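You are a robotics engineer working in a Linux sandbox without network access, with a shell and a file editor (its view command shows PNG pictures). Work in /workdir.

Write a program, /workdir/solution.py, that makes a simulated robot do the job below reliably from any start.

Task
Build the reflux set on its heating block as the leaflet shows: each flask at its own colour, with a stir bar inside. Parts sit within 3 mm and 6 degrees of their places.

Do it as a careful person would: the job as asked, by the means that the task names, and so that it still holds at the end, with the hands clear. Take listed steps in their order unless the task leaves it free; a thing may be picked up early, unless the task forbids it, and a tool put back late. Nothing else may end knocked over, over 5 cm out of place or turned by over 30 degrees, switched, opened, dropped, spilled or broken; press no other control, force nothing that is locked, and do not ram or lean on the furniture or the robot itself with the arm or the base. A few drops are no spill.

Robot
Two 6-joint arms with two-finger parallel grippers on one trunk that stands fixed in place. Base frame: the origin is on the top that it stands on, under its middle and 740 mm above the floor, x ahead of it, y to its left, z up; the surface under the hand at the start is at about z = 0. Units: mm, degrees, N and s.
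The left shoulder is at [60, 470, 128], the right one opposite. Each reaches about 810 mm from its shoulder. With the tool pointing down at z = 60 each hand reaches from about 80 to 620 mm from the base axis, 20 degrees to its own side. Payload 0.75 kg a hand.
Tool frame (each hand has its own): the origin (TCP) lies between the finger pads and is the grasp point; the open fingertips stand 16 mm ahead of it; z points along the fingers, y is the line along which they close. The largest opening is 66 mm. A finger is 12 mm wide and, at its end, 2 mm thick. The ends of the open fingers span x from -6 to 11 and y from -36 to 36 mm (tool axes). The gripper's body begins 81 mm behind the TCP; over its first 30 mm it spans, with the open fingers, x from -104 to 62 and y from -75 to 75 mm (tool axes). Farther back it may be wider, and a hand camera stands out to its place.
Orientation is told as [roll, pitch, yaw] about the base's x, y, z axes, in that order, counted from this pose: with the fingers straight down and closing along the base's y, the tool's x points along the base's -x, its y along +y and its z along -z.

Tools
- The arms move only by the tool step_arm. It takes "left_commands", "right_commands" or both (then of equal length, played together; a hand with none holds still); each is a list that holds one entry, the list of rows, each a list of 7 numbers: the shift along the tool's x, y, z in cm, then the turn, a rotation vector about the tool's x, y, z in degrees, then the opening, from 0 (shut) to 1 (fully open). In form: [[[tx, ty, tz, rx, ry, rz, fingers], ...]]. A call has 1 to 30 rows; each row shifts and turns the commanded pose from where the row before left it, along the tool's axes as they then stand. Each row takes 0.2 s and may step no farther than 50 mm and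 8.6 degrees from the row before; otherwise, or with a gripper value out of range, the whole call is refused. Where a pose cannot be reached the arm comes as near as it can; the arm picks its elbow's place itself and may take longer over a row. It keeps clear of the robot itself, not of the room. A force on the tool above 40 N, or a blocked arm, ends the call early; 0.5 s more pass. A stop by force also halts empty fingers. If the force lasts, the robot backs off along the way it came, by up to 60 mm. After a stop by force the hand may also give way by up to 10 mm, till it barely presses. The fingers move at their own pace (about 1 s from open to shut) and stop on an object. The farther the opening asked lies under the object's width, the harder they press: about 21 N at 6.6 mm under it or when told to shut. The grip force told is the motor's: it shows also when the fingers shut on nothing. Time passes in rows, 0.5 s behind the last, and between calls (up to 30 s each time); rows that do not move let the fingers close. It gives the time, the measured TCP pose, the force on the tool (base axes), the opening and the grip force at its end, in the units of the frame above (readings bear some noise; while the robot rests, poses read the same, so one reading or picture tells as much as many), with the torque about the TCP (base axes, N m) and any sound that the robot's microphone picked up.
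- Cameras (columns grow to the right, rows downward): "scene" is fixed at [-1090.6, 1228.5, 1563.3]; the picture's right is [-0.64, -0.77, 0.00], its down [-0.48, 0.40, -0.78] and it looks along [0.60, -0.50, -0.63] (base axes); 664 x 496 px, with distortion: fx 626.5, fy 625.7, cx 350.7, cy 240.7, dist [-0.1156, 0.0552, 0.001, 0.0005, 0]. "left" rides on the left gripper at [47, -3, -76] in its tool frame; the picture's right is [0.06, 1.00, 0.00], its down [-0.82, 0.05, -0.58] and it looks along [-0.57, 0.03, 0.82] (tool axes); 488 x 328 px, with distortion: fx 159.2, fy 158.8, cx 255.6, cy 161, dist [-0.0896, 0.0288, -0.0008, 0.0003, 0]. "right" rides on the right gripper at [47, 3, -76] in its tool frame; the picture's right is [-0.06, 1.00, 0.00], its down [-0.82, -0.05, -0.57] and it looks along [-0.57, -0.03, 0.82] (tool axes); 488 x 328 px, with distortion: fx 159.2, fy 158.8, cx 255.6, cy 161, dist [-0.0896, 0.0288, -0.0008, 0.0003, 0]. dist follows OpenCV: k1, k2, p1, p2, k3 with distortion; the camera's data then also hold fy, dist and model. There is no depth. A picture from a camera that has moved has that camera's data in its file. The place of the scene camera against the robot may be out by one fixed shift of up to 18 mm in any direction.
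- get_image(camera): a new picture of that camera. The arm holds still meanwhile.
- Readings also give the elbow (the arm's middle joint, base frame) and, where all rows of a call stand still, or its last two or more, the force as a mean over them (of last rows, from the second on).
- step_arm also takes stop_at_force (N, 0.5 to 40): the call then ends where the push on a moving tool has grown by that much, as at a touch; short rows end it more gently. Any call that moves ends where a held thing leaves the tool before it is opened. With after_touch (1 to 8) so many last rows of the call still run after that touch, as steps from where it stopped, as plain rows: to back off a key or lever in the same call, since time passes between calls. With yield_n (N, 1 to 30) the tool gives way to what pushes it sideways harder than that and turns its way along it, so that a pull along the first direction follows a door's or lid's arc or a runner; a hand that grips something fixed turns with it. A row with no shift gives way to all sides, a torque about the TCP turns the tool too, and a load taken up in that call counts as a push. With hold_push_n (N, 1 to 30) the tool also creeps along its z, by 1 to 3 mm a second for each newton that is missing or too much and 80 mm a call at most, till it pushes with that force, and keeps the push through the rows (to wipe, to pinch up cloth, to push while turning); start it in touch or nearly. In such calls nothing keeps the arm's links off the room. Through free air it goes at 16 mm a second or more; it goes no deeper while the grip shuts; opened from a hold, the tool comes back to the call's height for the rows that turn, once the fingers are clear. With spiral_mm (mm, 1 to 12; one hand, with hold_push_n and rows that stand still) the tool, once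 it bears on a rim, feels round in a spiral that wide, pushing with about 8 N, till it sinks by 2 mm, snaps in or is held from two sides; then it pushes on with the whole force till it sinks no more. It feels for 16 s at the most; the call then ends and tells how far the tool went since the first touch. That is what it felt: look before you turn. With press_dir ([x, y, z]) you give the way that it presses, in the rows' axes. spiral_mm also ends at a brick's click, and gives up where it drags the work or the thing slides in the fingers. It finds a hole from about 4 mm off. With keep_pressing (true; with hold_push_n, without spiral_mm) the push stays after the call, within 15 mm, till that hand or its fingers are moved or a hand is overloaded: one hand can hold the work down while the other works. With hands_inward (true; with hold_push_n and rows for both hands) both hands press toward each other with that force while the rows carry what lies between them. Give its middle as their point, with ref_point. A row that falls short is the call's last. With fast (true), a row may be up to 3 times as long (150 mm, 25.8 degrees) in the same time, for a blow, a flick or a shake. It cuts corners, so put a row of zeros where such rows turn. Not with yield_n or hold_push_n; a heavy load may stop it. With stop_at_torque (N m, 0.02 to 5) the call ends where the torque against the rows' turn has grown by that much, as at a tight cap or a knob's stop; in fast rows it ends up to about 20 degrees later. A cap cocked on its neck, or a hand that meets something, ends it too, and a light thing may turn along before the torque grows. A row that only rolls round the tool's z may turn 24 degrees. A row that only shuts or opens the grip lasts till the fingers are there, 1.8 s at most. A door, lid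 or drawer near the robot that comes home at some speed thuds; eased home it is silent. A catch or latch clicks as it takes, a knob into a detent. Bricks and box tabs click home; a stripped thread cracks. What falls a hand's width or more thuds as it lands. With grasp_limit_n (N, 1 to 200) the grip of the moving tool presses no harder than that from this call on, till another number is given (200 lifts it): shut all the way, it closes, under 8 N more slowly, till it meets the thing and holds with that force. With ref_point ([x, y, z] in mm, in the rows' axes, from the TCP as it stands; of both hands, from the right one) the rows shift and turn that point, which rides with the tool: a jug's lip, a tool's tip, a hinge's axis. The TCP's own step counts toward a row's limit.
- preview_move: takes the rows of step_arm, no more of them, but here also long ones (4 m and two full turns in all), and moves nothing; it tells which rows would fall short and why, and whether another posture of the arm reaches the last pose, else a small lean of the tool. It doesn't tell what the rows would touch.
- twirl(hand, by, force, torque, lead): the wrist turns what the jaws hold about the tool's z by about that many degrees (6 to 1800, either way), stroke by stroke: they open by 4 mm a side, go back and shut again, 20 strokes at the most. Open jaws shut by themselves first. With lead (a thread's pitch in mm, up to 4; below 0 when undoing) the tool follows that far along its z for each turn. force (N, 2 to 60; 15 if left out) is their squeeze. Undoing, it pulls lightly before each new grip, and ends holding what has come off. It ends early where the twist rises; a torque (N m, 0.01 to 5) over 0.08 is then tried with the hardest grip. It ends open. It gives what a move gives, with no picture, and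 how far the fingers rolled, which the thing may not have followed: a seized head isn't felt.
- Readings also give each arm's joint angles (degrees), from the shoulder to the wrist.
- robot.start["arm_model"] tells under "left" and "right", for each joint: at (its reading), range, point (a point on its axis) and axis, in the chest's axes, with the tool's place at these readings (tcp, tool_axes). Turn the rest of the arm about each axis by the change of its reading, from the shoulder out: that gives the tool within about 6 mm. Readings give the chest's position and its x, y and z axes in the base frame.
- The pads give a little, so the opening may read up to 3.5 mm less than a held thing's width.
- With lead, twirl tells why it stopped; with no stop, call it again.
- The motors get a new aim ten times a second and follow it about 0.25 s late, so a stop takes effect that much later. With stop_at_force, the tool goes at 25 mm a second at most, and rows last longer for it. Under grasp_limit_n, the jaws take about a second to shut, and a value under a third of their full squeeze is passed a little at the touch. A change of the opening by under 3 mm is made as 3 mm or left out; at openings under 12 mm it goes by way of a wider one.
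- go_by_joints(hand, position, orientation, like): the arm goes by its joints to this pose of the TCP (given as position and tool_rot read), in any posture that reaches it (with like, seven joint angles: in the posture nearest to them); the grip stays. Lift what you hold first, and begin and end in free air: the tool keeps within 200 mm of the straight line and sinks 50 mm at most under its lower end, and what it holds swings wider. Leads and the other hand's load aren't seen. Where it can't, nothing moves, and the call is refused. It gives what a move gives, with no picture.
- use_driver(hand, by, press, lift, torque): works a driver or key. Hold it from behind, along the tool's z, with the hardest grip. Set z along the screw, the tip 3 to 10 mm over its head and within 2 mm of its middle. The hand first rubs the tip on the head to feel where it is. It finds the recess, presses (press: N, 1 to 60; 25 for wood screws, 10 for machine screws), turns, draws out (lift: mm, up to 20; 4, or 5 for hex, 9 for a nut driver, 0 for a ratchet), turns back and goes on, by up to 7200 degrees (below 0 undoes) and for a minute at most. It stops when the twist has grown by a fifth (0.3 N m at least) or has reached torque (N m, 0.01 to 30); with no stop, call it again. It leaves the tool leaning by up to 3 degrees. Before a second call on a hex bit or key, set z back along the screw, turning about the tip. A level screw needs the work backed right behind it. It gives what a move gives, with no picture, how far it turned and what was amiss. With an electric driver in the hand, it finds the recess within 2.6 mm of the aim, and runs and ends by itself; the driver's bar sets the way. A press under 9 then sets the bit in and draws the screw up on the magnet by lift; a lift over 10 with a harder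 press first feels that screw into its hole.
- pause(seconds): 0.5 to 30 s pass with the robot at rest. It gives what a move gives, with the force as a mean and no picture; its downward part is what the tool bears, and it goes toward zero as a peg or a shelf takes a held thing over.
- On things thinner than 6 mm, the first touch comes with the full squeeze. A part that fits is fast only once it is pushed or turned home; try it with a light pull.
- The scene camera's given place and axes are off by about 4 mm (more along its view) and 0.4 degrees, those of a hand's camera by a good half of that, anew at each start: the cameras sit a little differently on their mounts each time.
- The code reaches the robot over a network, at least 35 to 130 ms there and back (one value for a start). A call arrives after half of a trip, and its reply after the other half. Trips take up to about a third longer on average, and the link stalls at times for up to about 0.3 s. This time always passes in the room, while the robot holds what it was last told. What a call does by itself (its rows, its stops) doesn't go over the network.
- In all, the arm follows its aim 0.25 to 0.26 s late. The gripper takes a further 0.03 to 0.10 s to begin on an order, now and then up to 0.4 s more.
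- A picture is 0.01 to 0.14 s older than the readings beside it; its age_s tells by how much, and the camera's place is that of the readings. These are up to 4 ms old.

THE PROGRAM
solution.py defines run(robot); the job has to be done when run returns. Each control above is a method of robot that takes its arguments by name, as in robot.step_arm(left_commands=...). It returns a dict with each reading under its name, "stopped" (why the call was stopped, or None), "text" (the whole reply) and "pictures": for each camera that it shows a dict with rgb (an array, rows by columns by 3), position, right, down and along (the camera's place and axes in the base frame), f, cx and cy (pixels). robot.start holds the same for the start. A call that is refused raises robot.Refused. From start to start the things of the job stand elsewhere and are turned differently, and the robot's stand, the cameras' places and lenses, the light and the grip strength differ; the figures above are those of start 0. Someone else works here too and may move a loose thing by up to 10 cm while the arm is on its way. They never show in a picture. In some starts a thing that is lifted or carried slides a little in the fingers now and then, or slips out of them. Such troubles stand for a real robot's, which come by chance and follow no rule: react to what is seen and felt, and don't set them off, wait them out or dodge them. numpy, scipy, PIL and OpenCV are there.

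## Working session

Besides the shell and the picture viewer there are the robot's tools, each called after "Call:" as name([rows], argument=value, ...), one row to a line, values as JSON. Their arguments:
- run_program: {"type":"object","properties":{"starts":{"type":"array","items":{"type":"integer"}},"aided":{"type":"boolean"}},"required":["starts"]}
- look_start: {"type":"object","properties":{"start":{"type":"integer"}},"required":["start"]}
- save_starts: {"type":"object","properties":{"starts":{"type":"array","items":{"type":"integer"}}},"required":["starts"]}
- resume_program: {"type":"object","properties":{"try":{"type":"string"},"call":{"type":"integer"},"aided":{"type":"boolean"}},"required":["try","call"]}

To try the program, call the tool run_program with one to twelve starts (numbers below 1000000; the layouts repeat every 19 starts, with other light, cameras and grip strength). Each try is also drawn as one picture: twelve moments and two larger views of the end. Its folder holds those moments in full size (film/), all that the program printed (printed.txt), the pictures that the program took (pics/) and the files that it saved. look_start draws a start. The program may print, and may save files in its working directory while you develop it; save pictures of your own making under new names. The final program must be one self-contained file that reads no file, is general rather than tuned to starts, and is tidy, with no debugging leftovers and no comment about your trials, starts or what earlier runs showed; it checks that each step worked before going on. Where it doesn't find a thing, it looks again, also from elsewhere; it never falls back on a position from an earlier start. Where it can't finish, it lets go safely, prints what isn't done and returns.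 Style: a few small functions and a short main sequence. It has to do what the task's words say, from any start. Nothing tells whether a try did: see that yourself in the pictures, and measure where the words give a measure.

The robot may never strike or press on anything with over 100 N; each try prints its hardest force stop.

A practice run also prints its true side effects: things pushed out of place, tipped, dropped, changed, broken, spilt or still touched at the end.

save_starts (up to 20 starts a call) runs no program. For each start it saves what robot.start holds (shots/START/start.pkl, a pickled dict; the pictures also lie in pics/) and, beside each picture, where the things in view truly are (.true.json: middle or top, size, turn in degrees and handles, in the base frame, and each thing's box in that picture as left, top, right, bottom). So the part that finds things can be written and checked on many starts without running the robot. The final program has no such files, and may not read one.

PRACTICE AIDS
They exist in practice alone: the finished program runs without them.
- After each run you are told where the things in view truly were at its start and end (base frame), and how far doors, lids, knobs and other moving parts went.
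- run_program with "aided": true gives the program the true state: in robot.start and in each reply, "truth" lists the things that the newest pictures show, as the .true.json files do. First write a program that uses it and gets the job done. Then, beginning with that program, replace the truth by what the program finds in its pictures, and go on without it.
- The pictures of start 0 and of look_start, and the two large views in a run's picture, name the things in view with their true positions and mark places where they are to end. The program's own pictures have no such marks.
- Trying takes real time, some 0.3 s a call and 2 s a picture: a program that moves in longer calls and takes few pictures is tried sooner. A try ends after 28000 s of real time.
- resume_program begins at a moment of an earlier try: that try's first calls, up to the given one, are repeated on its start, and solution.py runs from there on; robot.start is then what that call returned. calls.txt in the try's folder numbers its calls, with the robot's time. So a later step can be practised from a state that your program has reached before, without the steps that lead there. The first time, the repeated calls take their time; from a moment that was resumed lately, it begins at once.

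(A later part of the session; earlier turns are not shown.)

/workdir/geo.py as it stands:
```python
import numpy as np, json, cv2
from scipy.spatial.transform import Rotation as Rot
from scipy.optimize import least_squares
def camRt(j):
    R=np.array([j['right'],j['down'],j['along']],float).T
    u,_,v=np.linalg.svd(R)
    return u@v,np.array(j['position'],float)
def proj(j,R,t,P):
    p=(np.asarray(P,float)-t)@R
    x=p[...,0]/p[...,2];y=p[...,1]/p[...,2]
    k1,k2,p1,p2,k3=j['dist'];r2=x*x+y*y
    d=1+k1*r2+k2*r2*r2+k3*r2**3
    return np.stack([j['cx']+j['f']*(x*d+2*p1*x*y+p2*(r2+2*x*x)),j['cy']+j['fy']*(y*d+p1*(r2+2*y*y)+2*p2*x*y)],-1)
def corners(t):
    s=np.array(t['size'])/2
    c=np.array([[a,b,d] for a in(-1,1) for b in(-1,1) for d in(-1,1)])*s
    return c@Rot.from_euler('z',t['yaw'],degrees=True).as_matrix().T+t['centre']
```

View /workdir/runs/002_start1/film.png

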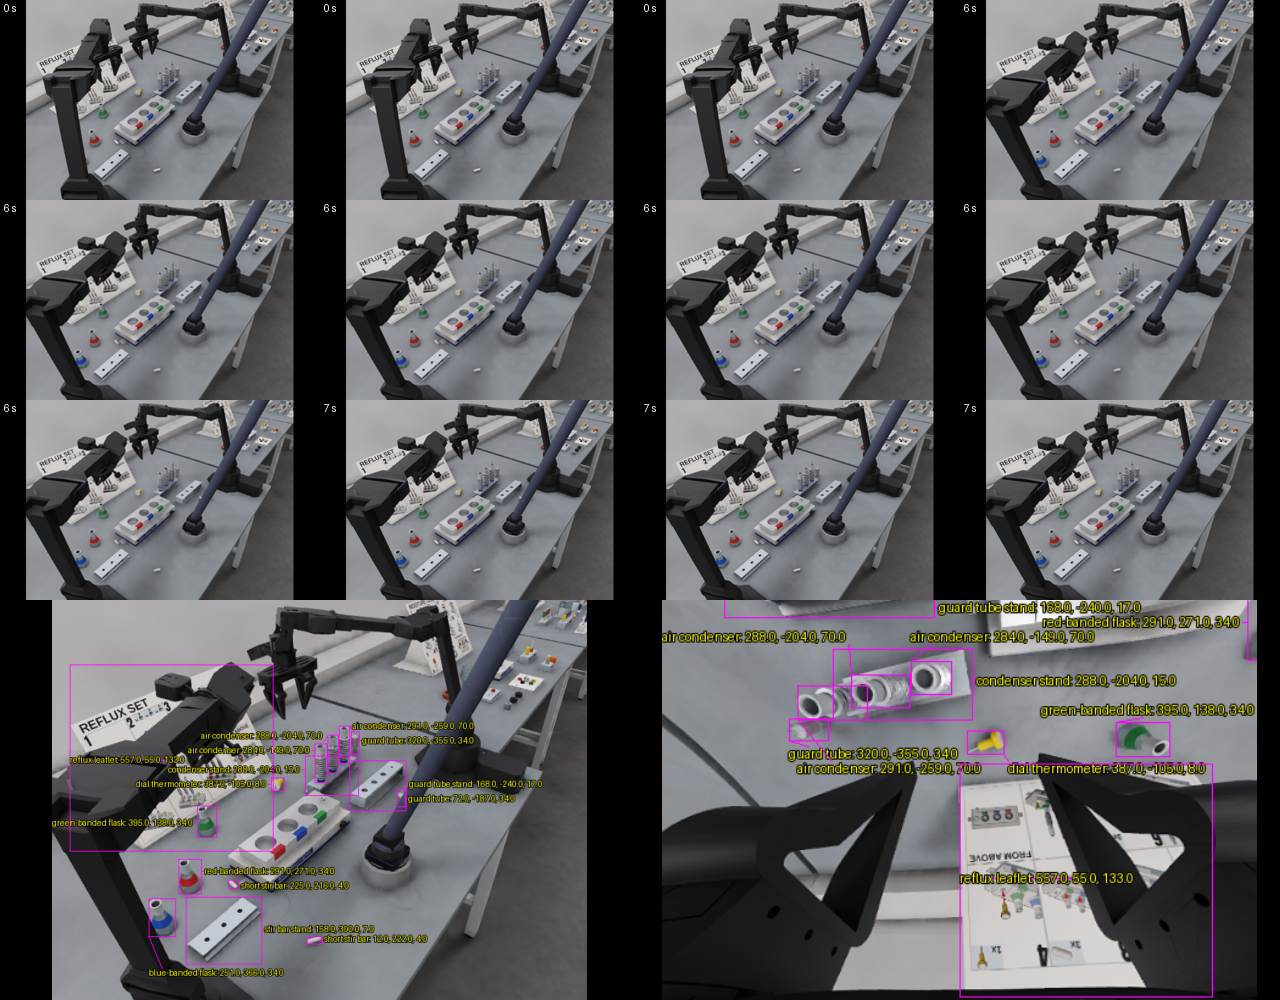

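```bash
cd /workdir; python3 - <<'E'
from geo import *
def pts(t,mode):
    s=np.array(t['size'])/2
    if mode==0: return corners(t)
    if mode==1:
        c=corners(t);lo,hi=c.min(0),c.max(0)
        return np.array([[a,b,d] for a in(lo[0],hi[0]) for b in(lo[1],hi[1]) for d in(lo[2],hi[2])])
    if mode==2:
        if 'stand' in t['name']: return corners(t)
        a=np.linspace(0,6.28,32)
        return np.array([[s[0]*np.cos(x),s[0]*np.sin(x),d*s[2]] for x in a for d in(-1,1)])+t['centre']
for s in [1,2,4]:
  for c in ['scene','left','right']:
   for mode in range(3):
    out=[]
    for dist in (0,1):
        j=json.load(open(f'shots/{s}/pics/000_{c}.json'));T=json.load(open(f'shots/{s}/pics/000_{c}.true.json'))['things']
        if not dist: j['dist']=[0]*5
        R,t=camRt(j)
        W,H=(664,496) if c=='scene' else (488,328)
        T=[x for x in T if 'box' in x and x['tilt']==0 and 'leaflet' not in x['name'] and x['box'][0]>0 and x['box'][1]>0 and x['box'][2]<W and x['box'][3]<H]
        def res(v):
            R2=Rot.from_rotvec(v[:3],degrees=True).as_matrix()@R
            r=[]
            for x in T:
                u=proj(j,R2,t+v[3:],pts(x,mode));b=np.array(x['box'])
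                r+=list(np.r_[u.min(0),u.max(0)]-b)
            return np.r_[r,v[3:]*.02]
        o=least_squares(res,np.zeros(6),loss='soft_l1')
        out+=[np.round(o.x,1),np.round(np.sqrt(np.mean(o.fun**2)),2)]
        if c=='scene' and s==1 and dist==0 and mode==0:
            for x,r in zip(T,o.fun[:-3].reshape(-1,4)): print(x['name'],x['box'],r.round(1))
    print(s,c,mode,len(T),*out)
E
```

```text
red-banded flask [157, 321, 185, 364] [-6.2 -5.   9.8  6. ]
air condenser [326, 178, 341, 226] [-2.7  0.9  2.6 10.3]
guard tube [427, 234, 438, 256] [-6.8 -0.2  0.6 13.8]
blue-banded flask [148, 391, 153, 409] [-34.2 -26.2  12.   13.5]
air condenser [342, 167, 355, 214] [-3.1 -0.3  2.5  8.9]
guard tube [371, 163, 381, 190] [-0.6 -4.8  2.9 -0.7]
green-banded flask [180, 255, 204, 294] [-4.6 -3.4  8.5  2. ]
air condenser [356, 156, 369, 202] [-2.2 -0.6  2.9  8.4]
condenser stand [314, 193, 380, 242] [ 0.4 -5.8  0.6  5.1]
guard tube stand [369, 199, 439, 261] [-2.4 -2.9 -1.2  0.8]
stir bar stand [166, 368, 260, 451] [ 4.  -1.  -0.2 -1.3]
1 scene 0 11 [  3.4   2.    1.   -5.4 -34.9  86.5] 8.2 [  3.4   2.    1.   -0.8 -40.2  81.9] 7.99
1 scene 1 11 [  4.3   2.5   1.8 -14.5 -44.1 111.9] 9.29 [  4.2   2.3   1.8 -14.1 -48.  106. ] 9.2
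1 scene 2 11 [  2.1   1.3   0.4   1.5 -22.5  52.5] 6.77 [  2.1   1.3   0.3   9.  -28.8  45.4] 6.54
1 left 0 2 [-11.4   6.   -2.5  34.6  52.8  67.2] 3.07 [-10.6   5.6  -2.9  37.4  46.3  52.5] 3.2
1 left 1 2 [-0.5 -1.  -3.1 -4.9 -4.9 49.2] 4.48 [-1.6 -1.2 -3.7  0.7  0.9 39.7] 4.49
1 left 2 2 [-6.   2.1 -1.1 17.5 25.1 40.8] 1.15 [-6.4  2.6 -1.8 24.9 26.9 28. ] 1.11
1 right 0 6 [ 2.2  3.9 -4.   4.9 -3.  35.2] 4.44 [ 1.9  3.6 -3.5  7.6 -4.5 19.9] 4.47
1 right 1 6 [ 2.2  4.  -3.7  4.4  1.6 44.8] 5.71 [ 2.1  3.5 -2.9  6.3 -2.1 28. ] 5.45
1 right 2 6 [ 2.2  4.2 -3.7  5.4 -1.7 29.5] 3.06 [ 1.8  3.  -3.5  4.9 -1.8 15.4] 2.88
2 scene 0 11 [   8.     6.8    1.2   90.  -123.2  151.3] 7.32 [   6.8    6.1    1.    83.6 -110.5  122.2] 7.36
2 scene 1 11 [  12.9    9.5    2.1  126.9 -212.6  226.4] 10.03 [  10.7    8.2    1.8  108.5 -176.7  190.3] 10.0
2 scene 2 11 [  5.5   3.7   0.8  43.9 -78.9 107.1] 6.93 [  4.1   3.2   0.6  42.6 -64.5  76.5] 6.97
2 left 0 9 [  4.   -9.9   0.9 -50.5  -3.5   3.6] 9.67 [  4.6 -11.2   1.  -45.9  -6.8 -10.4] 9.62
2 left 1 9 [  2.1  -7.4   0.3 -38.1   7.8  15.6] 10.84 [  3.4 -10.    0.6 -41.4  -0.9  -2.9] 10.78
2 left 2 9 [  3.3  -6.3   0.9 -28.4  -0.8   9.4] 8.95 [  3.6  -8.4   1.  -30.3  -0.6  -6.3] 8.76
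2 right 0 5 [  4.2  -0.8   3.  -20.6  -5.1  18.7] 3.26 [  5.1  -1.1   3.6 -15.9 -11.5  10.8] 3.67
2 right 1 5 [  4.8  -2.9   5.5 -43.1 -16.3  26. ] 3.65 [  5.7  -3.6   6.  -42.7 -21.5  19.9] 3.79
2 right 2 5 [ 4.6  1.4  3.1 -9.9 -8.5 18.4] 2.17 [  4.7  -0.8   3.8 -14.9 -10.7   7.9] 2.61
4 scene 0 11 [  5.9   3.8   0.4  33.7 -33.2 125.2] 3.2 [  5.9   3.6   0.4  32.5 -38.4 118.1] 3.14
4 scene 1 11 [ 9.800e+00  5.200e+00  1.000e-01  5.490e+01 -7.270e+01  2.055e+02] 4.9 [ 9.300e+00  4.900e+00  1.000e-01  5.210e+01 -7.010e+01  1.882e+02] 4.83
4 scene 2 11 [  3.1   1.6   0.2  10.7 -10.3  60.1] 2.07 [  3.    1.7   0.2  12.5 -15.1  51.7] 2.02
4 left 0 8 [ 1.7 -1.2  3.  -7.9 -9.3 24.9] 4.89 [ 1.1 -1.   2.9  3.2 -3.3 12. ] 4.66
4 left 1 8 [  1.5  -3.5   1.7 -29.1  -0.3  25.8] 6.96 [ 2.   1.5  2.  14.  -2.5 29.1] 6.8
4 left 2 8 [ 1.3 -0.8  2.8 -5.9 -4.  23.8] 3.85 [ 0.7 -1.8  2.7 -2.7  1.   8.4] 3.57
4 right 0 7 [  0.8   4.5   1.   -0.4 -23.6  15.1] 3.22 [ -0.3   5.5  -0.    8.9 -15.2  11.7] 3.28
4 right 1 7 [  2.    6.9   0.8  10.6 -29.4  24.5] 4.14 [  1.1   7.    0.2  16.2 -23.   16.9] 4.4
4 right 2 7 [  0.9   4.8   0.2   1.9 -21.3  14.2] 2.1 [ -0.3   5.3  -0.7   8.6 -13.3   9.1] 2.2
```

```bash
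cd /workdir; df -h . /tmp | cat; mkdir -p dev; cat > dev/kin.py <<'E'
import numpy as np
from scipy.spatial.transform import Rotation as Rot, Slerp
SIDE={'left':1,'right':-1}
DOWN=np.diag([-1.,1,-1])
UPPER,FORE,HAND=305.9,300.,199.6
LO=np.array([-175,-104,2,-175,-105,-175.]);HI=np.array([175,70,178,175,126,175.])
def rot(v): return Rot.from_rotvec(v,degrees=True).as_matrix()
def Rx(a): return rot([a,0,0])
def Ry(a): return rot([0,a,0])
def Rz(a): return rot([0,0,a])
T0=np.array([[0,0,1.],[0,1,0],[-1,0,0]])
def fk(hand,q,full=False):
    s=SIDE[hand];sh=np.array([60,470.*s,127.9])
    A=Rz(-s*q[0]);el=sh+A@Ry(q[1])@[60,0,300.]
    B=A@Ry(q[1]+q[2]-90);w=el+B@[FORE,0,0]
    C=B@Rx(-s*q[3]);R=C@Ry(q[4])@Rx(-s*q[5])@T0
    p=w+HAND*R[:,2]
    if full: return p,R,np.array([sh,sh,el,w,w,w]),np.array([[0,0,-s],A[:,1],A[:,1],-s*B[:,0],C[:,1],-s*R[:,2]])
    return p,R
def ik(hand,p,R):
    s=SIDE[hand];d=p-HAND*R[:,2]-[60,470*s,127.9];L=np.linalg.norm(d)
    if L>UPPER+FORE-3: return None
    az=np.degrees(np.arctan2(d[1],d[0]));e=np.degrees(np.arcsin(d[2]/L))
    up=e+np.degrees(np.arccos((L*L+UPPER**2-FORE**2)/(2*L*UPPER)))
    fo=e-np.degrees(np.arccos((L*L+FORE**2-UPPER**2)/(2*L*FORE)))
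    q2=78.69-up;M=(Rz(az)@Ry(-fo)).T@R@T0.T
    a,b,c=Rot.from_matrix(M).as_euler('XYX',degrees=True)
    q=np.array([-s*az,q2,90-q2-fo,-s*a,b,-s*c])
    return q if np.all((q>LO)&(q<HI)) else None
def read(r,h):
    return np.array(r[h+'_position']),Rot.from_euler('xyz',r[h+'_tool_rot'],degrees=True).as_matrix()@DOWN,np.delete(r[h+'_joint angles'],2)
E
cat > dev/expl.py <<'E'
import pickle
from kin import *
class Arm:
    def __init__(s,robot,h,log):
        s.robot,s.h,s.log=robot,h,log
        s.p,s.R,s.q=read(robot.start,h);s.cp,s.cR=s.p.copy(),s.R.copy();s.g=1
    def path(s,poses,still=0,**kw):
        rows=[]
        for p,R in poses:
            n=int(max(np.linalg.norm(p-s.cp)/kw.get('mm',45),np.degrees(Rot.from_matrix(s.cR.T@R).magnitude())/8))+1
            p0,R0=s.cp,s.cR;w=Rot.from_matrix(R0.T@R).as_rotvec(degrees=True)/n
            for i in range(n):
                rows.append([*(s.cR.T@(p-p0)/n/10),*w,s.g]);s.cR=s.cR@rot(w)
            s.cp=np.array(p,float)
        kw.pop('mm',0)
        rows+=[[0]*6+[s.g]]*still
        for i in range(0,len(rows),30):
            r=s.robot.step_arm(**{s.h+'_commands':[[[float(x) for x in w] for w in rows[i:i+30]]]},**kw)
            s.r=r;s.p,s.R,s.q=read(r,s.h)
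            if r['stopped']: print('STOP',r['stopped']);break
        s.log.append(dict(kind='move',h=s.h,cp=s.cp,cR=s.cR,r={k:v for k,v in r.items() if k not in('pictures','text')}))
        return r
    def joints(s,p,R):
        q0=ik(s.h,s.cp,s.cR);q1=ik(s.h,p,R)
        n=int(np.abs(q1-q0).max()/5)+1
        return s.path([fk(s.h,q0+(q1-q0)*i/n) for i in range(1,n+1)],still=1)
    def pic(s,cam=None):
        r=s.robot.get_image(camera=cam or s.h)
        s.log.append(dict(kind='pic',h=s.h,cam=cam or s.h,q=s.q,p=s.p,R=s.R,cp=s.cp,cR=s.cR,gap=s.r[s.h+'_finger_gap'],truth=r.get('truth')))
        return r['pictures'][cam or s.h]
def orient(az,lean,spin):
    "tool leans by lean toward azimuth az; spin 0 = camera below"
    return Rz(az)@Ry(-lean)@DOWN@Rz(spin)
def orbit(robot,centre,n,seed=0):
    log=[];rng=np.random.default_rng(seed)
    A={h:Arm(robot,h,log) for h in SIDE}
    park={h:(np.array([250,400.*s,230]),orient(-s*20,10,0)) for h,s in SIDE.items()}
    for h in A: A[h].joints(*park[h])
    A['left'].pic('scene')
    for h,a in A.items():
        P=[]
        while len(P)<n:
            R=orient(rng.uniform(-180,180),rng.uniform(0,60),rng.uniform(-180,180))
            p=centre+[rng.uniform(-90,70),rng.uniform(-130,130),0];p[2]=rng.uniform(110,250)
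            q=ik(h,p,R)
            if q is None or q[4]<20 or q[4]>120 or abs(q[3])>110 or abs(q[5])>165: continue
            cam=p+R@[47,0,-76];look=R@[-.57,0,.82];d=centre-cam
            if look@d/np.linalg.norm(d)<.88 or (R.T@d)[0]/(R.T@d)[2]<-.35: continue
            B=p+np.array([[x,y,z] for x in(-104,62) for y in(-75,75) for z in(-81,-130)])@R.T
            if B[:,2].min()<150 or B[:,0].max()>centre[0]+200 or B[:,0].min()<70 or (p-200*R[:,2])[0]<100: continue
            if p[1]<centre[1]-90 and p[2]<170: continue
            P.append((q,p,R))
        cur=a.q
        while P:
            i=np.argmin([np.linalg.norm(x[0]-cur) for x in P]);cur,p,R=P.pop(i)
            q0=ik(h,a.cp,a.cR)
            if min(fk(h,q0+(cur-q0)*t)[0][2] for t in np.linspace(0,1,9))<100: continue
            a.joints(p,R);a.pic()
        a.path([(a.cp+[0,0,max(0,180-a.cp[2])],a.cR)])
        a.joints(*park[h])
    pickle.dump(log,open('log.pkl','wb'))
    return A
E
cat > solution.py <<'E'
import sys,os
sys.path.insert(0,'/workdir/dev')
from expl import *
def run(robot):
    print(os.getcwd())
    for h in SIDE:
        p,R,q=read(robot.start,h);print(p,fk(h,q)[0],ik(h,p,R),q)
    orbit(robot,np.array([255,50.,55]),36)
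E
```

```text
Filesystem      Size  Used Avail Use% Mounted on
/dev/vda        252G  1.4G   80G   2% /
/dev/vda        252G  1.4G   80G   2% /
```

Call:
run_program(starts=[1], aided=true)

```text
start 1: the program ran to its end; ended at 193 s after 153 calls; force stops 0; side effects: none; picture: runs/003_start1/film.png
truly, at the start (base frame, mm): red-banded flask middle [291.0, 271.0, 34.0], turned -98.0 degrees; short stir bar middle [309.0, 381.0, 4.0], turned 142.0 degrees; air condenser middle [284.0, -149.0, 70.0], turned -86.0 degrees; guard tube middle [72.0, -187.0, 34.0], turned 175.0 degrees; blue-banded flask middle [251.0, 366.0, 34.0], turned 98.0 degrees; short stir bar middle [12.0, 222.0, 4.0], turned -33.0 degrees; air condenser middle [288.0, -204.0, 70.0], turned -86.0 degrees; guard tube middle [320.0, -355.0, 34.0], turned -111.0 degrees; green-banded flask middle [395.0, 138.0, 34.0], turned -158.0 degrees; short stir bar middle [225.0, 216.0, 4.0], turned -98.0 degrees; air condenser middle [291.0, -259.0, 70.0], turned -86.0 degrees; dial thermometer middle [387.0, -105.0, 8.0], turned -156.0 degrees; condenser stand middle [288.0, -204.0, 15.0], turned -86.0 degrees; reflux leaflet middle [557.0, 55.0, 133.0], turned -90.0 degrees; guard tube stand middle [168.0, -240.0, 17.0], turned -90.0 degrees; stir bar stand middle [158.0, 300.0, 7.0], turned -90.0 degrees
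truly, at the end (base frame, mm): red-banded flask middle [291.0, 271.0, 34.0], turned -98.0 degrees; air condenser middle [284.0, -149.0, 70.0], turned -86.0 degrees; guard tube middle [72.0, -187.0, 34.0], turned 175.0 degrees; blue-banded flask middle [251.0, 366.0, 34.0], turned 98.0 degrees; short stir bar middle [12.0, 222.0, 4.0], turned -33.0 degrees; air condenser middle [288.0, -204.0, 70.0], turned -86.0 degrees; guard tube middle [320.0, -355.0, 34.0], turned -111.0 degrees; green-banded flask middle [395.0, 138.0, 34.0], turned -158.0 degrees; short stir bar middle [225.0, 216.0, 4.0], turned -98.0 degrees; air condenser middle [291.0, -259.0, 70.0], turned -86.0 degrees; dial thermometer middle [387.0, -105.0, 8.0], turned -156.0 degrees; stir bar stand middle [158.0, 300.0, 7.0], turned -90.0 degrees; guard tube stand middle [168.0, -240.0, 17.0], turned -90.0 degrees; condenser stand middle [288.0, -204.0, 15.0], turned -86.0 degrees
/workdir/runs/003_start1
[329.2 128.7 233.2] [329.35905434 128.37539741 232.90214668] [5.16979227e+01 1.61887953e+01 6.73987672e+01 8.24333994e-02
 9.77552801e+01 5.15002349e+01] [51.7 16.3 67.3  0.1 97.8 51.5]
[ 333.7 -111.4  232.7] [ 333.91160025 -111.17313727  232.77543342] [ 5.26664727e+01  1.99955407e+01  6.17675067e+01 -4.35745488e-02
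  9.95963894e+01  5.21520384e+01] [52.6 20.1 61.6  0.1 99.7 52.1]
```

```bash
cd /workdir; cat > dev/ld.py <<'E'
import pickle,glob,json,cv2,numpy as np,os,sys
sys.path.insert(0,'/workdir/dev')
from kin import *
def load(run):
    run=glob.glob(f'/workdir/runs/{run:03d}_*')[0]
    log=pickle.load(open(run+'/log.pkl','rb'))
    files=sorted(f for f in glob.glob(run+'/pics/*.png') if not os.path.basename(f).startswith('000'))
    pics=[x for x in log if x['kind']=='pic']
    assert len(files)==len(pics),(len(files),len(pics))
    for f,x in zip(files,pics): x['file']=f;x['j']=json.load(open(f[:-3]+'json'))
    return log,pics
def sheet(ims,cols,out,scale=1):
    ims=[cv2.resize(i,None,fx=scale,fy=scale,interpolation=cv2.INTER_CUBIC if scale>1 else cv2.INTER_AREA) for i in ims]
    h=max(i.shape[0] for i in ims);w=max(i.shape[1] for i in ims)
    ims=[cv2.copyMakeBorder(i,0,h-i.shape[0],0,w-i.shape[1],0) for i in ims]
    while len(ims)%cols: ims.append(ims[0]*0)
    cv2.imwrite(out,np.vstack([np.hstack(ims[i:i+cols]) for i in range(0,len(ims),cols)]))
E
cd dev; python3 - <<'E'
from ld import *
log,pics=load(3)
for x in pics[1::4]:
    print(x['h'],x['q'],(x['p']-x['cp']).round(1),Rot.from_matrix(x['R']@x['cR'].T).as_rotvec(degrees=True).round(1))
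ims=[]
for i in range(1,len(pics),6):
    im=cv2.imread(pics[i]['file'])[::-1,::-1].copy();cv2.putText(im,str(i),(5,20),0,.6,(0,255,255),1);ims.append(im)
sheet(ims[:12],3,'../v/a.png')
E
```

```text
left [50.6 17.2 78.2 20.3 87.  15.7] [0.  2.4 0.5] [ 0.2 -0.2 -0.3]
left [ 68.   23.4  70.8 -10.   84.1 -39. ] [-1.7  2.7  1.3] [ 0.3 -0.4  0.1]
left [ 66.4  14.3  84.2  -0.3  81.2 -68.1] [2.  1.8 2.7] [-0.2 -0.4 -0. ]
left [ 49.1 -13.  105.5  16.1  71.4 -81.6] [-2.4 -1.6  0.1] [-0.3  0.2 -0. ]
left [  49.8   15.5   66.1    5.1  101.5 -142.6] [-3.7 -0.3  0.7] [-0.2  0.2  0.1]
left [ 67.8  33.7  37.3  -8.9 107.4 -91. ] [1.4 2.1 0.4] [ 0.4 -0.2  0.2]
left [ 66.3  31.9  42.9   0.7 101.7  87.3] [-3.3 -0.5  0.7] [ 0.3 -0.5 -0.8]
left [ 62.   23.9  75.9   3.9  80.8 135.1] [ 2.  -0.2 -4.9] [ 0.6 -0.1  0. ]
left [67.5 16.5 88.4 -7.  69.4 83.4] [-1.8  2.7 -0.1] [ 0.  -0.4  0.3]
right [51.2  7.9 87.2 23.6 72.6 23.4] [-0.8 -3.6 -0.2] [-0.3  0.1  0.2]
right [71.1 23.7 55.3 -2.  88.4 93. ] [-0.7 -2.5  0.4] [-0.3 -0.3 -0. ]
right [ 77.5  42.3  21.5 -14.  110.   -0.3] [-0.  -0.7  0.8] [-0.2  0.1 -0.3]
right [ 59.1  31.6  67.4  23.2  71.8 -20.9] [-1.6  1.3 -7. ] [-0.6 -0.1  0.4]
right [73.7 21.6 84.5 -9.5 53.4 -1.6] [ 1.5 -3.9  0.4] [-0.6 -0.2  0.1]
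right [ 65.2  33.   54.5  12.5  88.5 125.6] [-0.3  1.2 -9. ] [-0.9 -0.3  0.3]
right [ 77.3  41.   38.9  -4.2 100.5 161.5] [ 0.9  3.3 -9.8] [-0.9 -0.5  0.2]
right [75.2 10.5 89.7 -7.2 48.9 63.3] [-2.7 -3.2 -0.9] [-0.2 -0.3  0.1]
right [  72.5   28.    59.1   -8.6   86.  -128.7] [-0.1 -1.5  0.8] [ 0.  -0.1  0.1]
```

View /workdir/v/a.png

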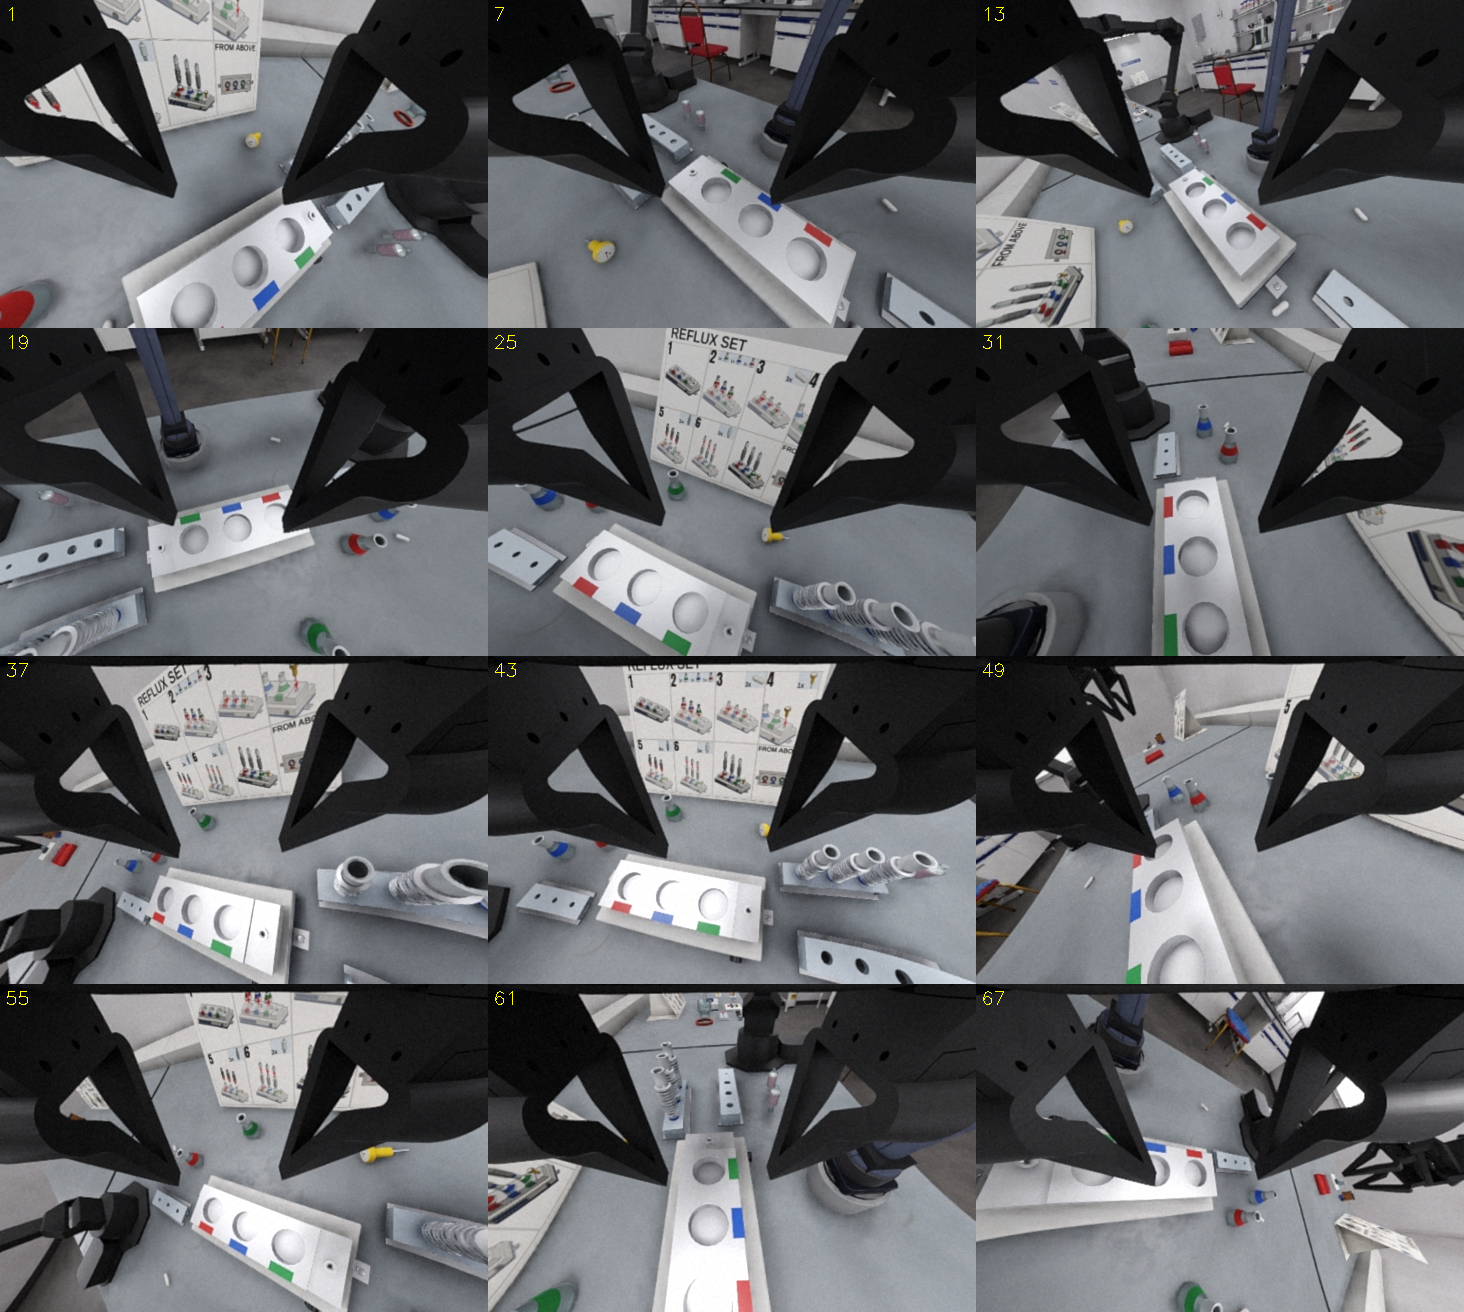

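```bash
cd /workdir/dev; cat > cam.py <<'E'
import numpy as np, cv2
from kin import *
from scipy.optimize import least_squares
from scipy.ndimage import map_coordinates
def camRt(j):
    R=np.array([j['right'],j['down'],j['along']],float).T
    u,_,v=np.linalg.svd(R)
    return u@v,np.array(j['position'],float)
def proj(j,R,t,P):
    p=(np.asarray(P,float)-t)@R
    z=np.maximum(p[...,2],1e-3)
    x=p[...,0]/z;y=p[...,1]/z
    k1,k2,p1,p2,k3=j['dist'];r2=x*x+y*y
    d=1+k1*r2+k2*r2*r2+k3*r2**3
    return np.stack([j['cx']+j['f']*(x*d+2*p1*x*y+p2*(r2+2*x*x)),j['cy']+j['fy']*(y*d+p1*(r2+2*y*y)+2*p2*x*y)],-1)
def ray(j,R,uv):
    K=np.array([[j['f'],0,j['cx']],[0,j['fy'],j['cy']],[0,0,1]])
    x=cv2.undistortPointsIter(np.asarray(uv,float).reshape(-1,1,2),K,np.array(j['dist'],float),None,None,(3,30,1e-6))[:,0]
    d=np.c_[x,np.ones(len(x))]@R.T
    return d/np.linalg.norm(d,axis=1)[:,None]
def rect(im,j,R,t,z,x0,x1,y0,y1,s):
    X,Y=np.meshgrid(np.arange(x1,x0,-1/s),np.arange(y1,y0,-1/s),indexing='ij')
    u=proj(j,R,t,np.stack([X,Y,X*0+z],-1)).astype(np.float32)
    return cv2.remap(im,u[...,0],u[...,1],cv2.INTER_CUBIC)
E
python3 - <<'E'
from ld import *
from cam import *
log,pics=load(3)
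ims=[]
for i in [0,25,43,61]:
    x=pics[i];im=cv2.imread(x['file']);R,t=camRt(x['j'])
    o=rect(im,x['j'],R,t,55,160,330,-130,220,2.2)
    for X in range(200,330,50): cv2.line(o,(0,int((330-X)*2.2)),(15,int((330-X)*2.2)),(0,255,255));cv2.putText(o,str(X),(15,int((330-X)*2.2)),0,.4,(0,255,255))
    for Y in range(-100,220,50): cv2.line(o,(int((220-Y)*2.2),0),(int((220-Y)*2.2),15),(0,255,255));cv2.putText(o,str(Y),(int((220-Y)*2.2),25),0,.4,(0,255,255))
    ims.append(o)
sheet(ims,2,'../v/a.png')
E
```

```text
(no output)
```

View /workdir/v/a.png

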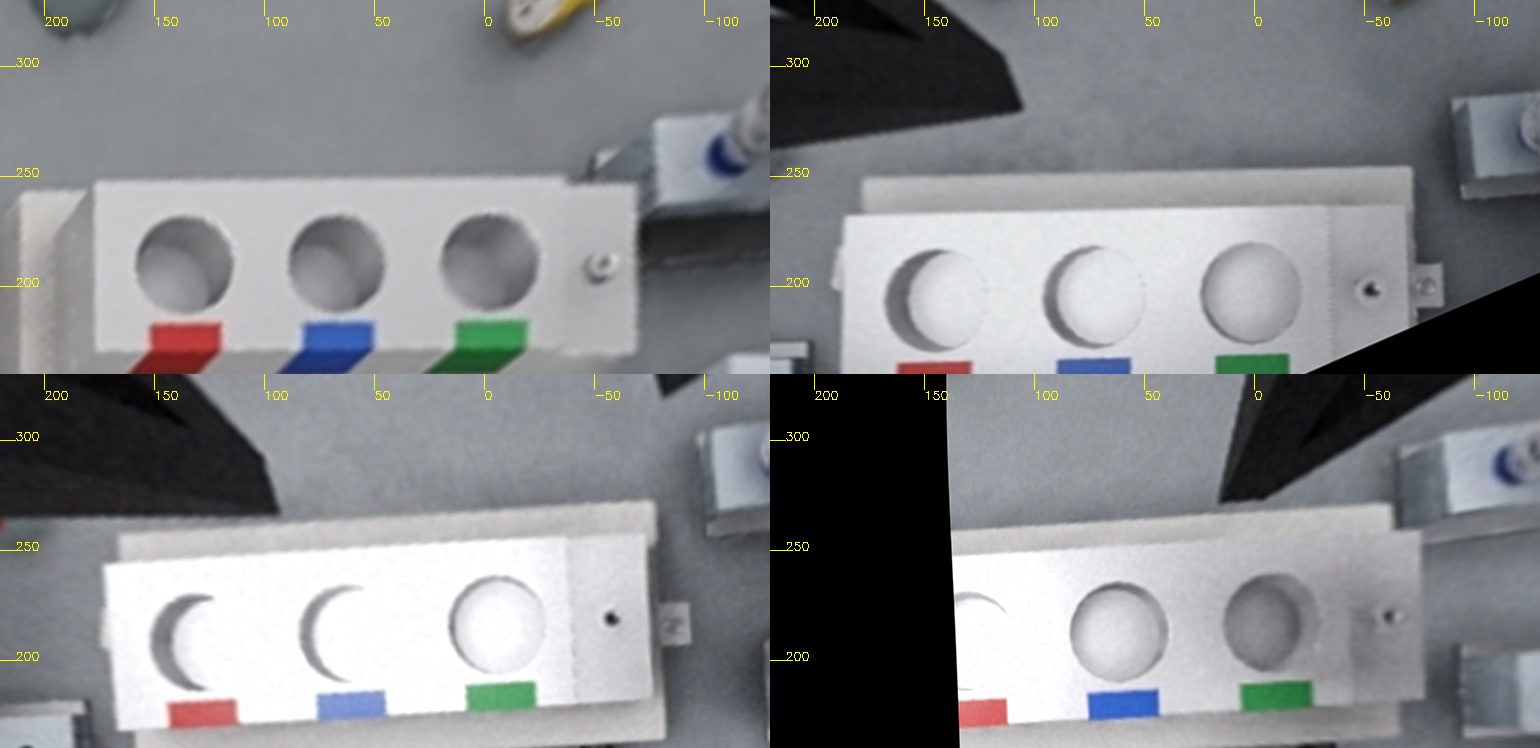

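```bash
cd /workdir/dev; cat > blk.py <<'E'
from ld import *
from cam import *
D0=dict(h=55,pitch=70,rw=22.2,x0=-38,x1=38,y0=-105,y1=110,lw=16,lx=-26,lf=-38.5,lz=41,ye=-137,h2=52,hb=32,bx0=-56,bx1=54,by0=-140,by1=130,hy=-120,hx=0,hr=2.8)
def seg(a,b,n,tag):
    a,b=np.array(a,float),np.array(b,float);t=(np.arange(n)+1)/(n+1)
    return [(a+(b-a)*x,(b-a)/np.linalg.norm(b-a),tag) for x in t]
def circ(c,r,n,tag):
    return [(np.array(c)+[r*np.cos(a),r*np.sin(a),0],np.array([-np.sin(a),np.cos(a),0]),tag) for a in np.arange(n)*2*np.pi/n]
def model(D):
    globals().update(D);E=[]
    for k in(1,0,-1):
        y=k*pitch
        E+=circ([0,y,h],rw,32,'well')
        E+=seg([lx,y-lw,h],[lx,y+lw,h],10,'lab')+seg([lx,y-lw,h],[lf,y-lw,h],4,'lab')+seg([lx,y+lw,h],[lf,y+lw,h],4,'lab')
        E+=seg([lf,y-lw,h],[lf,y+lw,h],10,'labtop')+seg([lf,y-lw,lz],[lf,y+lw,lz],10,'labf')+seg([lf,y-lw,h],[lf,y-lw,lz],4,'labf')+seg([lf,y+lw,h],[lf,y+lw,lz],4,'labf')
    E+=seg([x1,y0,h],[x1,y1,h],40,'top')+seg([x0,y1,h],[x1,y1,h],16,'top')
    for a,b in[(y0,-pitch-lw),(-pitch+lw,-lw),(lw,pitch-lw),(pitch+lw,y1)]: E+=seg([x0,a,h],[x0,b,h],6,'top')
    E+=seg([x0,y0,h],[x1,y0,h],12,'step')
    E+=seg([x0,ye,h2],[x1,ye,h2],16,'top2')+seg([x0,ye,h2],[x0,y0,h2],6,'top2')+seg([x1,ye,h2],[x1,y0,h2],6,'top2')
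    C=[[bx0,by0,hb],[bx0,by1,hb],[bx1,by1,hb],[bx1,by0,hb]]
    for i in range(4): E+=seg(C[i],C[(i+1)%4],[40,16][i%2],'base')
    return np.array([e[0] for e in E]),np.array([e[1] for e in E]),np.array([e[2] for e in E])
def hidden(P,eye,lo,hi):
    d=eye-P;a=(np.array(lo)-P)/d;b=(np.array(hi)-P)/d
    t0=np.minimum(a,b).max(1);t1=np.maximum(a,b).min(1)
    return (t0<t1)&(t1>0)
def feat(im):
    f=cv2.GaussianBlur(im.astype(np.float32),(0,0),.7)
    return f
def search(f,mask,u,n,w):
    s=np.arange(-w-1,w+1.01,.5)
    X=(u[:,None]+n[:,None]*s[None,:,None]).astype(np.float32)
    v=np.stack([map_coordinates(f[...,c],[X[...,1],X[...,0]],order=1) for c in range(3)],-1)
    m=cv2.remap(mask,X[...,0],X[...,1],cv2.INTER_NEAREST,borderValue=1).any(1)
    g=np.linalg.norm(v[:,2:]-v[:,:-2],axis=2);s=s[1:-1]
    pk=np.zeros_like(g);pk[:,1:-1]=g[:,1:-1]*((g[:,1:-1]>=g[:,:-2])&(g[:,1:-1]>=g[:,2:]))
    i=np.clip((np.sqrt(pk)*np.exp(-.5*(s/w)**2)).argmax(1),1,len(s)-2);k=np.arange(len(u))
    a,b,c=g[k,i-1],g[k,i],g[k,i+1]
    off=s[i]+.25*(a-c)/np.minimum(a-2*b+c,-1e-6)
    return off,np.where(m|(pk[k,i]<8),0,np.minimum(b/40,1))
def match(x,D,R,t,w):
    P,T,tag=model(D)
    u=proj(x['j'],R,t,P);d=proj(x['j'],R,t,P+T*.1)-u;n=d[:,::-1]*[1,-1];n/=np.linalg.norm(n,axis=1)[:,None]+1e-9
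    ok=~hidden(P,t,[x0+1,y0+1,0],[x1-1,y1-1,h-1])&~hidden(P,t,[x0+1,ye+1,0],[x1-1,y1-1,h2-1])&(((P-t)@R)[:,2]>20)
    front=(lf-t[0])/np.linalg.norm(P-t,axis=1)
    ok&=~((tag=='labf')&(front<.3))&~((tag=='labtop')&(front>0))
    ok&=(np.abs(u).max(1)<2000)
    u[~ok]=0
    off,wt=search(x['f'],x['mask'],u,n,w)
    return u+n*off[:,None],n,wt*ok
def apply(R,t,v): return rot(v[:3])@R,t+v[3:6]
def fitpose(x,D,R,t,ws=(6,4,3,2,2)):
    P,T,tag=model(D)
    for w in ws:
        m,n,wt=match(x,D,R,t,w);k=wt>0
        if k.sum()<10: break
        o=least_squares(lambda v:np.r_[wt[k]*((proj(x['j'],*apply(R,t,v),P[k])-m[k])*n[k]).sum(1),v*.02],np.zeros(6),loss='cauchy',f_scale=w/6)
        R,t=apply(R,t,o.x)
    x['m'],x['n'],x['wt']=match(x,D,R,t,2);r=((proj(x['j'],R,t,P)-x['m'])*x['n']).sum(1)
    x['good']=int(((np.abs(r)<.6)&(x['wt']>0)).sum());x['tot']=int((x['wt']>0).sum())
    return R,t
def coarse(x,D,R,t):
    globals().update(D)
    f=x['f'];ch=f/(f.sum(2,keepdims=True)+30)
    S=[np.clip(ch[...,c]-np.delete(ch,c,2).max(2),0,.1) for c in(2,0,1)]
    S=[cv2.GaussianBlur(s,(0,0),1.5)-cv2.GaussianBlur(s,(0,0),8) for s in S]
    G=np.array([[a,b,h] for a in(-35,-32,-29) for b in(-13,-6,0,6,13)],float)
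    best=(-1,)
    for rz in np.arange(-6,6.1,1.5):
      for dz in(-10,0,10):
        R2,t2=Rz(rz)@R,Rz(rz)@t+[0,0,dz]
        sh=np.array([[a,b,0] for a in range(-36,37,3) for b in range(-36,37,3)])
        sc=0
        for k,s in zip((1,0,-1),S):
            u=proj(x['j'],R2,t2,G[None]+[0,k*pitch,0]-sh[:,None]).astype(np.float32)
            sc=sc+cv2.remap(s,u[...,0],u[...,1],cv2.INTER_LINEAR).mean(1)
        i=sc.argmax()
        if sc[i]>best[0]: best=(sc[i],R2,t2+sh[i])
    return best[1:]
def prep(x):
    x['im']=cv2.imread(x['file']);x['f']=feat(x['im'])
    x['mask']=cv2.dilate(cv2.morphologyEx((x['f'].max(2)<52).astype(np.uint8),cv2.MORPH_OPEN,np.ones((5,5))),np.ones((3,3)))
def draw(x,D,R,t,sc=2):
    P,T,tag=model(D);u=proj(x['j'],R,t,P);o=cv2.resize(x['im'],None,fx=sc,fy=sc,interpolation=cv2.INTER_CUBIC)
    for a,w in zip(u,x['wt']):
        if abs(a).max()<2000: cv2.circle(o,tuple(((a+.5)*sc*8-4).astype(int)),6,(0,255,0) if w>0 else (0,0,255),-1,cv2.LINE_AA,3)
    return o[::-1,::-1]
def bundle(pics,D,keys):
    # alternate: dims by Schur complement
    P0=model(D)[0];dP=[]
    for k in keys: dP.append(model({**D,k:D[k]+1})[0]-P0)
    H=np.eye(len(keys))*1e-3;g=np.zeros(len(keys))
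    for x in pics:
        R,t=x['pose'];k=x['wt']>0
        f=lambda P,v:((proj(x['j'],*apply(R,t,v),P[k])-x['m'][k])*x['n'][k]).sum(1)
        r=f(P0,np.zeros(6));W=x['wt'][k]/np.sqrt(1+(r/.5)**2)
        A=np.array([(f(P0,e*.01)-r)/.01 for e in np.eye(6)]).T*W[:,None]
        B=np.array([(f(P0+d*.01,np.zeros(6))-r)/.01 for d in dP]).T*W[:,None]
        Q=np.linalg.qr(A)[0];B=B-Q@(Q.T@B)
        H+=B.T@B;g+=B.T@(r*W)
    d=-np.linalg.solve(H,g)
    return {**D,**{k:round(D[k]+v,2) for k,v in zip(keys,d)}}
if __name__=='__main__':
    log,pics=load(3);D=D0
    for x in pics:
        prep(x);R,t=camRt(x['j']);t=t-[208,67,0]
        x['pose']=fitpose(x,D,*coarse(x,D,R,t))
    print([(x['good'],x['tot']) for x in pics])
    keys=[k for k in D if k not in('h','pitch','hy','hx','hr')]
    for it in range(10):
        D=bundle([x for x in pics if x['good']>60],D,keys)
        for x in pics: x['pose']=fitpose(x,D,*x['pose'],ws=(4,2) if it<5 else (2,))
    print({k:float(v) for k,v in D.items()});print([(x['good'],x['tot']) for x in pics])
    sheet([draw(x,D,*x['pose']) for x in pics[1::19]],2,'../v/a.png',.8)
    pickle.dump((D,[{k:v for k,v in x.items() if k not in('im','f','mask')} for x in pics]),open('fit3.pkl','wb'))
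E
time python3 blk.py
```

```text
[(311, 354), (196, 259), (143, 210), (237, 281), (226, 276), (163, 200), (271, 338), (245, 305), (265, 314), (241, 308), (186, 258), (272, 316), (235, 328), (322, 361), (272, 292), (170, 197), (229, 298), (222, 252), (180, 239), (228, 272), (199, 213), (204, 245), (299, 341), (234, 279), (213, 273), (205, 309), (258, 312), (230, 271), (208, 277), (135, 168), (159, 205), (218, 267), (246, 316), (129, 174), (133, 204), (188, 244), (195, 236), (283, 347), (256, 319), (217, 319), (282, 338), (149, 259), (241, 302), (201, 302), (188, 240), (142, 218), (216, 280), (220, 293), (262, 313), (172, 204), (182, 205), (285, 328), (189, 243), (99, 167), (256, 285), (287, 346), (212, 292), (189, 241), (235, 292), (252, 356), (155, 217), (173, 217), (100, 143), (227, 290), (262, 321), (195, 282), (204, 247), (195, 214), (245, 326), (218, 294), (166, 232), (221, 263), (268, 305)]
{'h': 55.0, 'pitch': 70.0, 'rw': 22.56, 'x0': -38.99, 'x1': 38.94, 'y0': -104.56, 'y1': 111.26, 'lw': 16.28, 'lx': -27.21, 'lf': -39.79, 'lz': 39.27, 'ye': -141.35, 'h2': 50.92, 'hb': 24.4, 'bx0': -61.54, 'bx1': 62.0, 'by0': -150.46, 'by1': 131.87, 'hy': -120.0, 'hx': 0.0, 'hr': 2.8}
[(333, 357), (271, 277), (246, 264), (280, 292), (266, 275), (227, 246), (356, 367), (298, 344), (342, 350), (320, 333), (277, 297), (269, 292), (306, 347), (365, 382), (306, 326), (239, 242), (317, 327), (272, 290), (221, 272), (309, 320), (247, 257), (284, 301), (314, 352), (310, 325), (265, 284), (310, 335), (317, 333), (261, 291), (303, 337), (201, 215), (217, 248), (288, 300), (340, 369), (177, 187), (216, 235), (240, 248), (230, 238), (359, 380), (349, 368), (348, 365), (352, 366), (329, 344), (314, 343), (345, 364), (264, 281), (288, 295), (281, 303), (302, 319), (330, 349), (209, 218), (230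, 234), (345, 357), (255, 275), (212, 224), (308, 322), (352, 378), (318, 333), (269, 283), (312, 319), (361, 379), (203, 247), (277, 287), (178, 189), (277, 322), (313, 357), (289, 318), (257, 271), (253, 262), (309, 355), (301, 323), (255, 276), (251, 269), (299, 318)]
real	0m51.164s
user	0m50.822s
sys	0m0.484s
```

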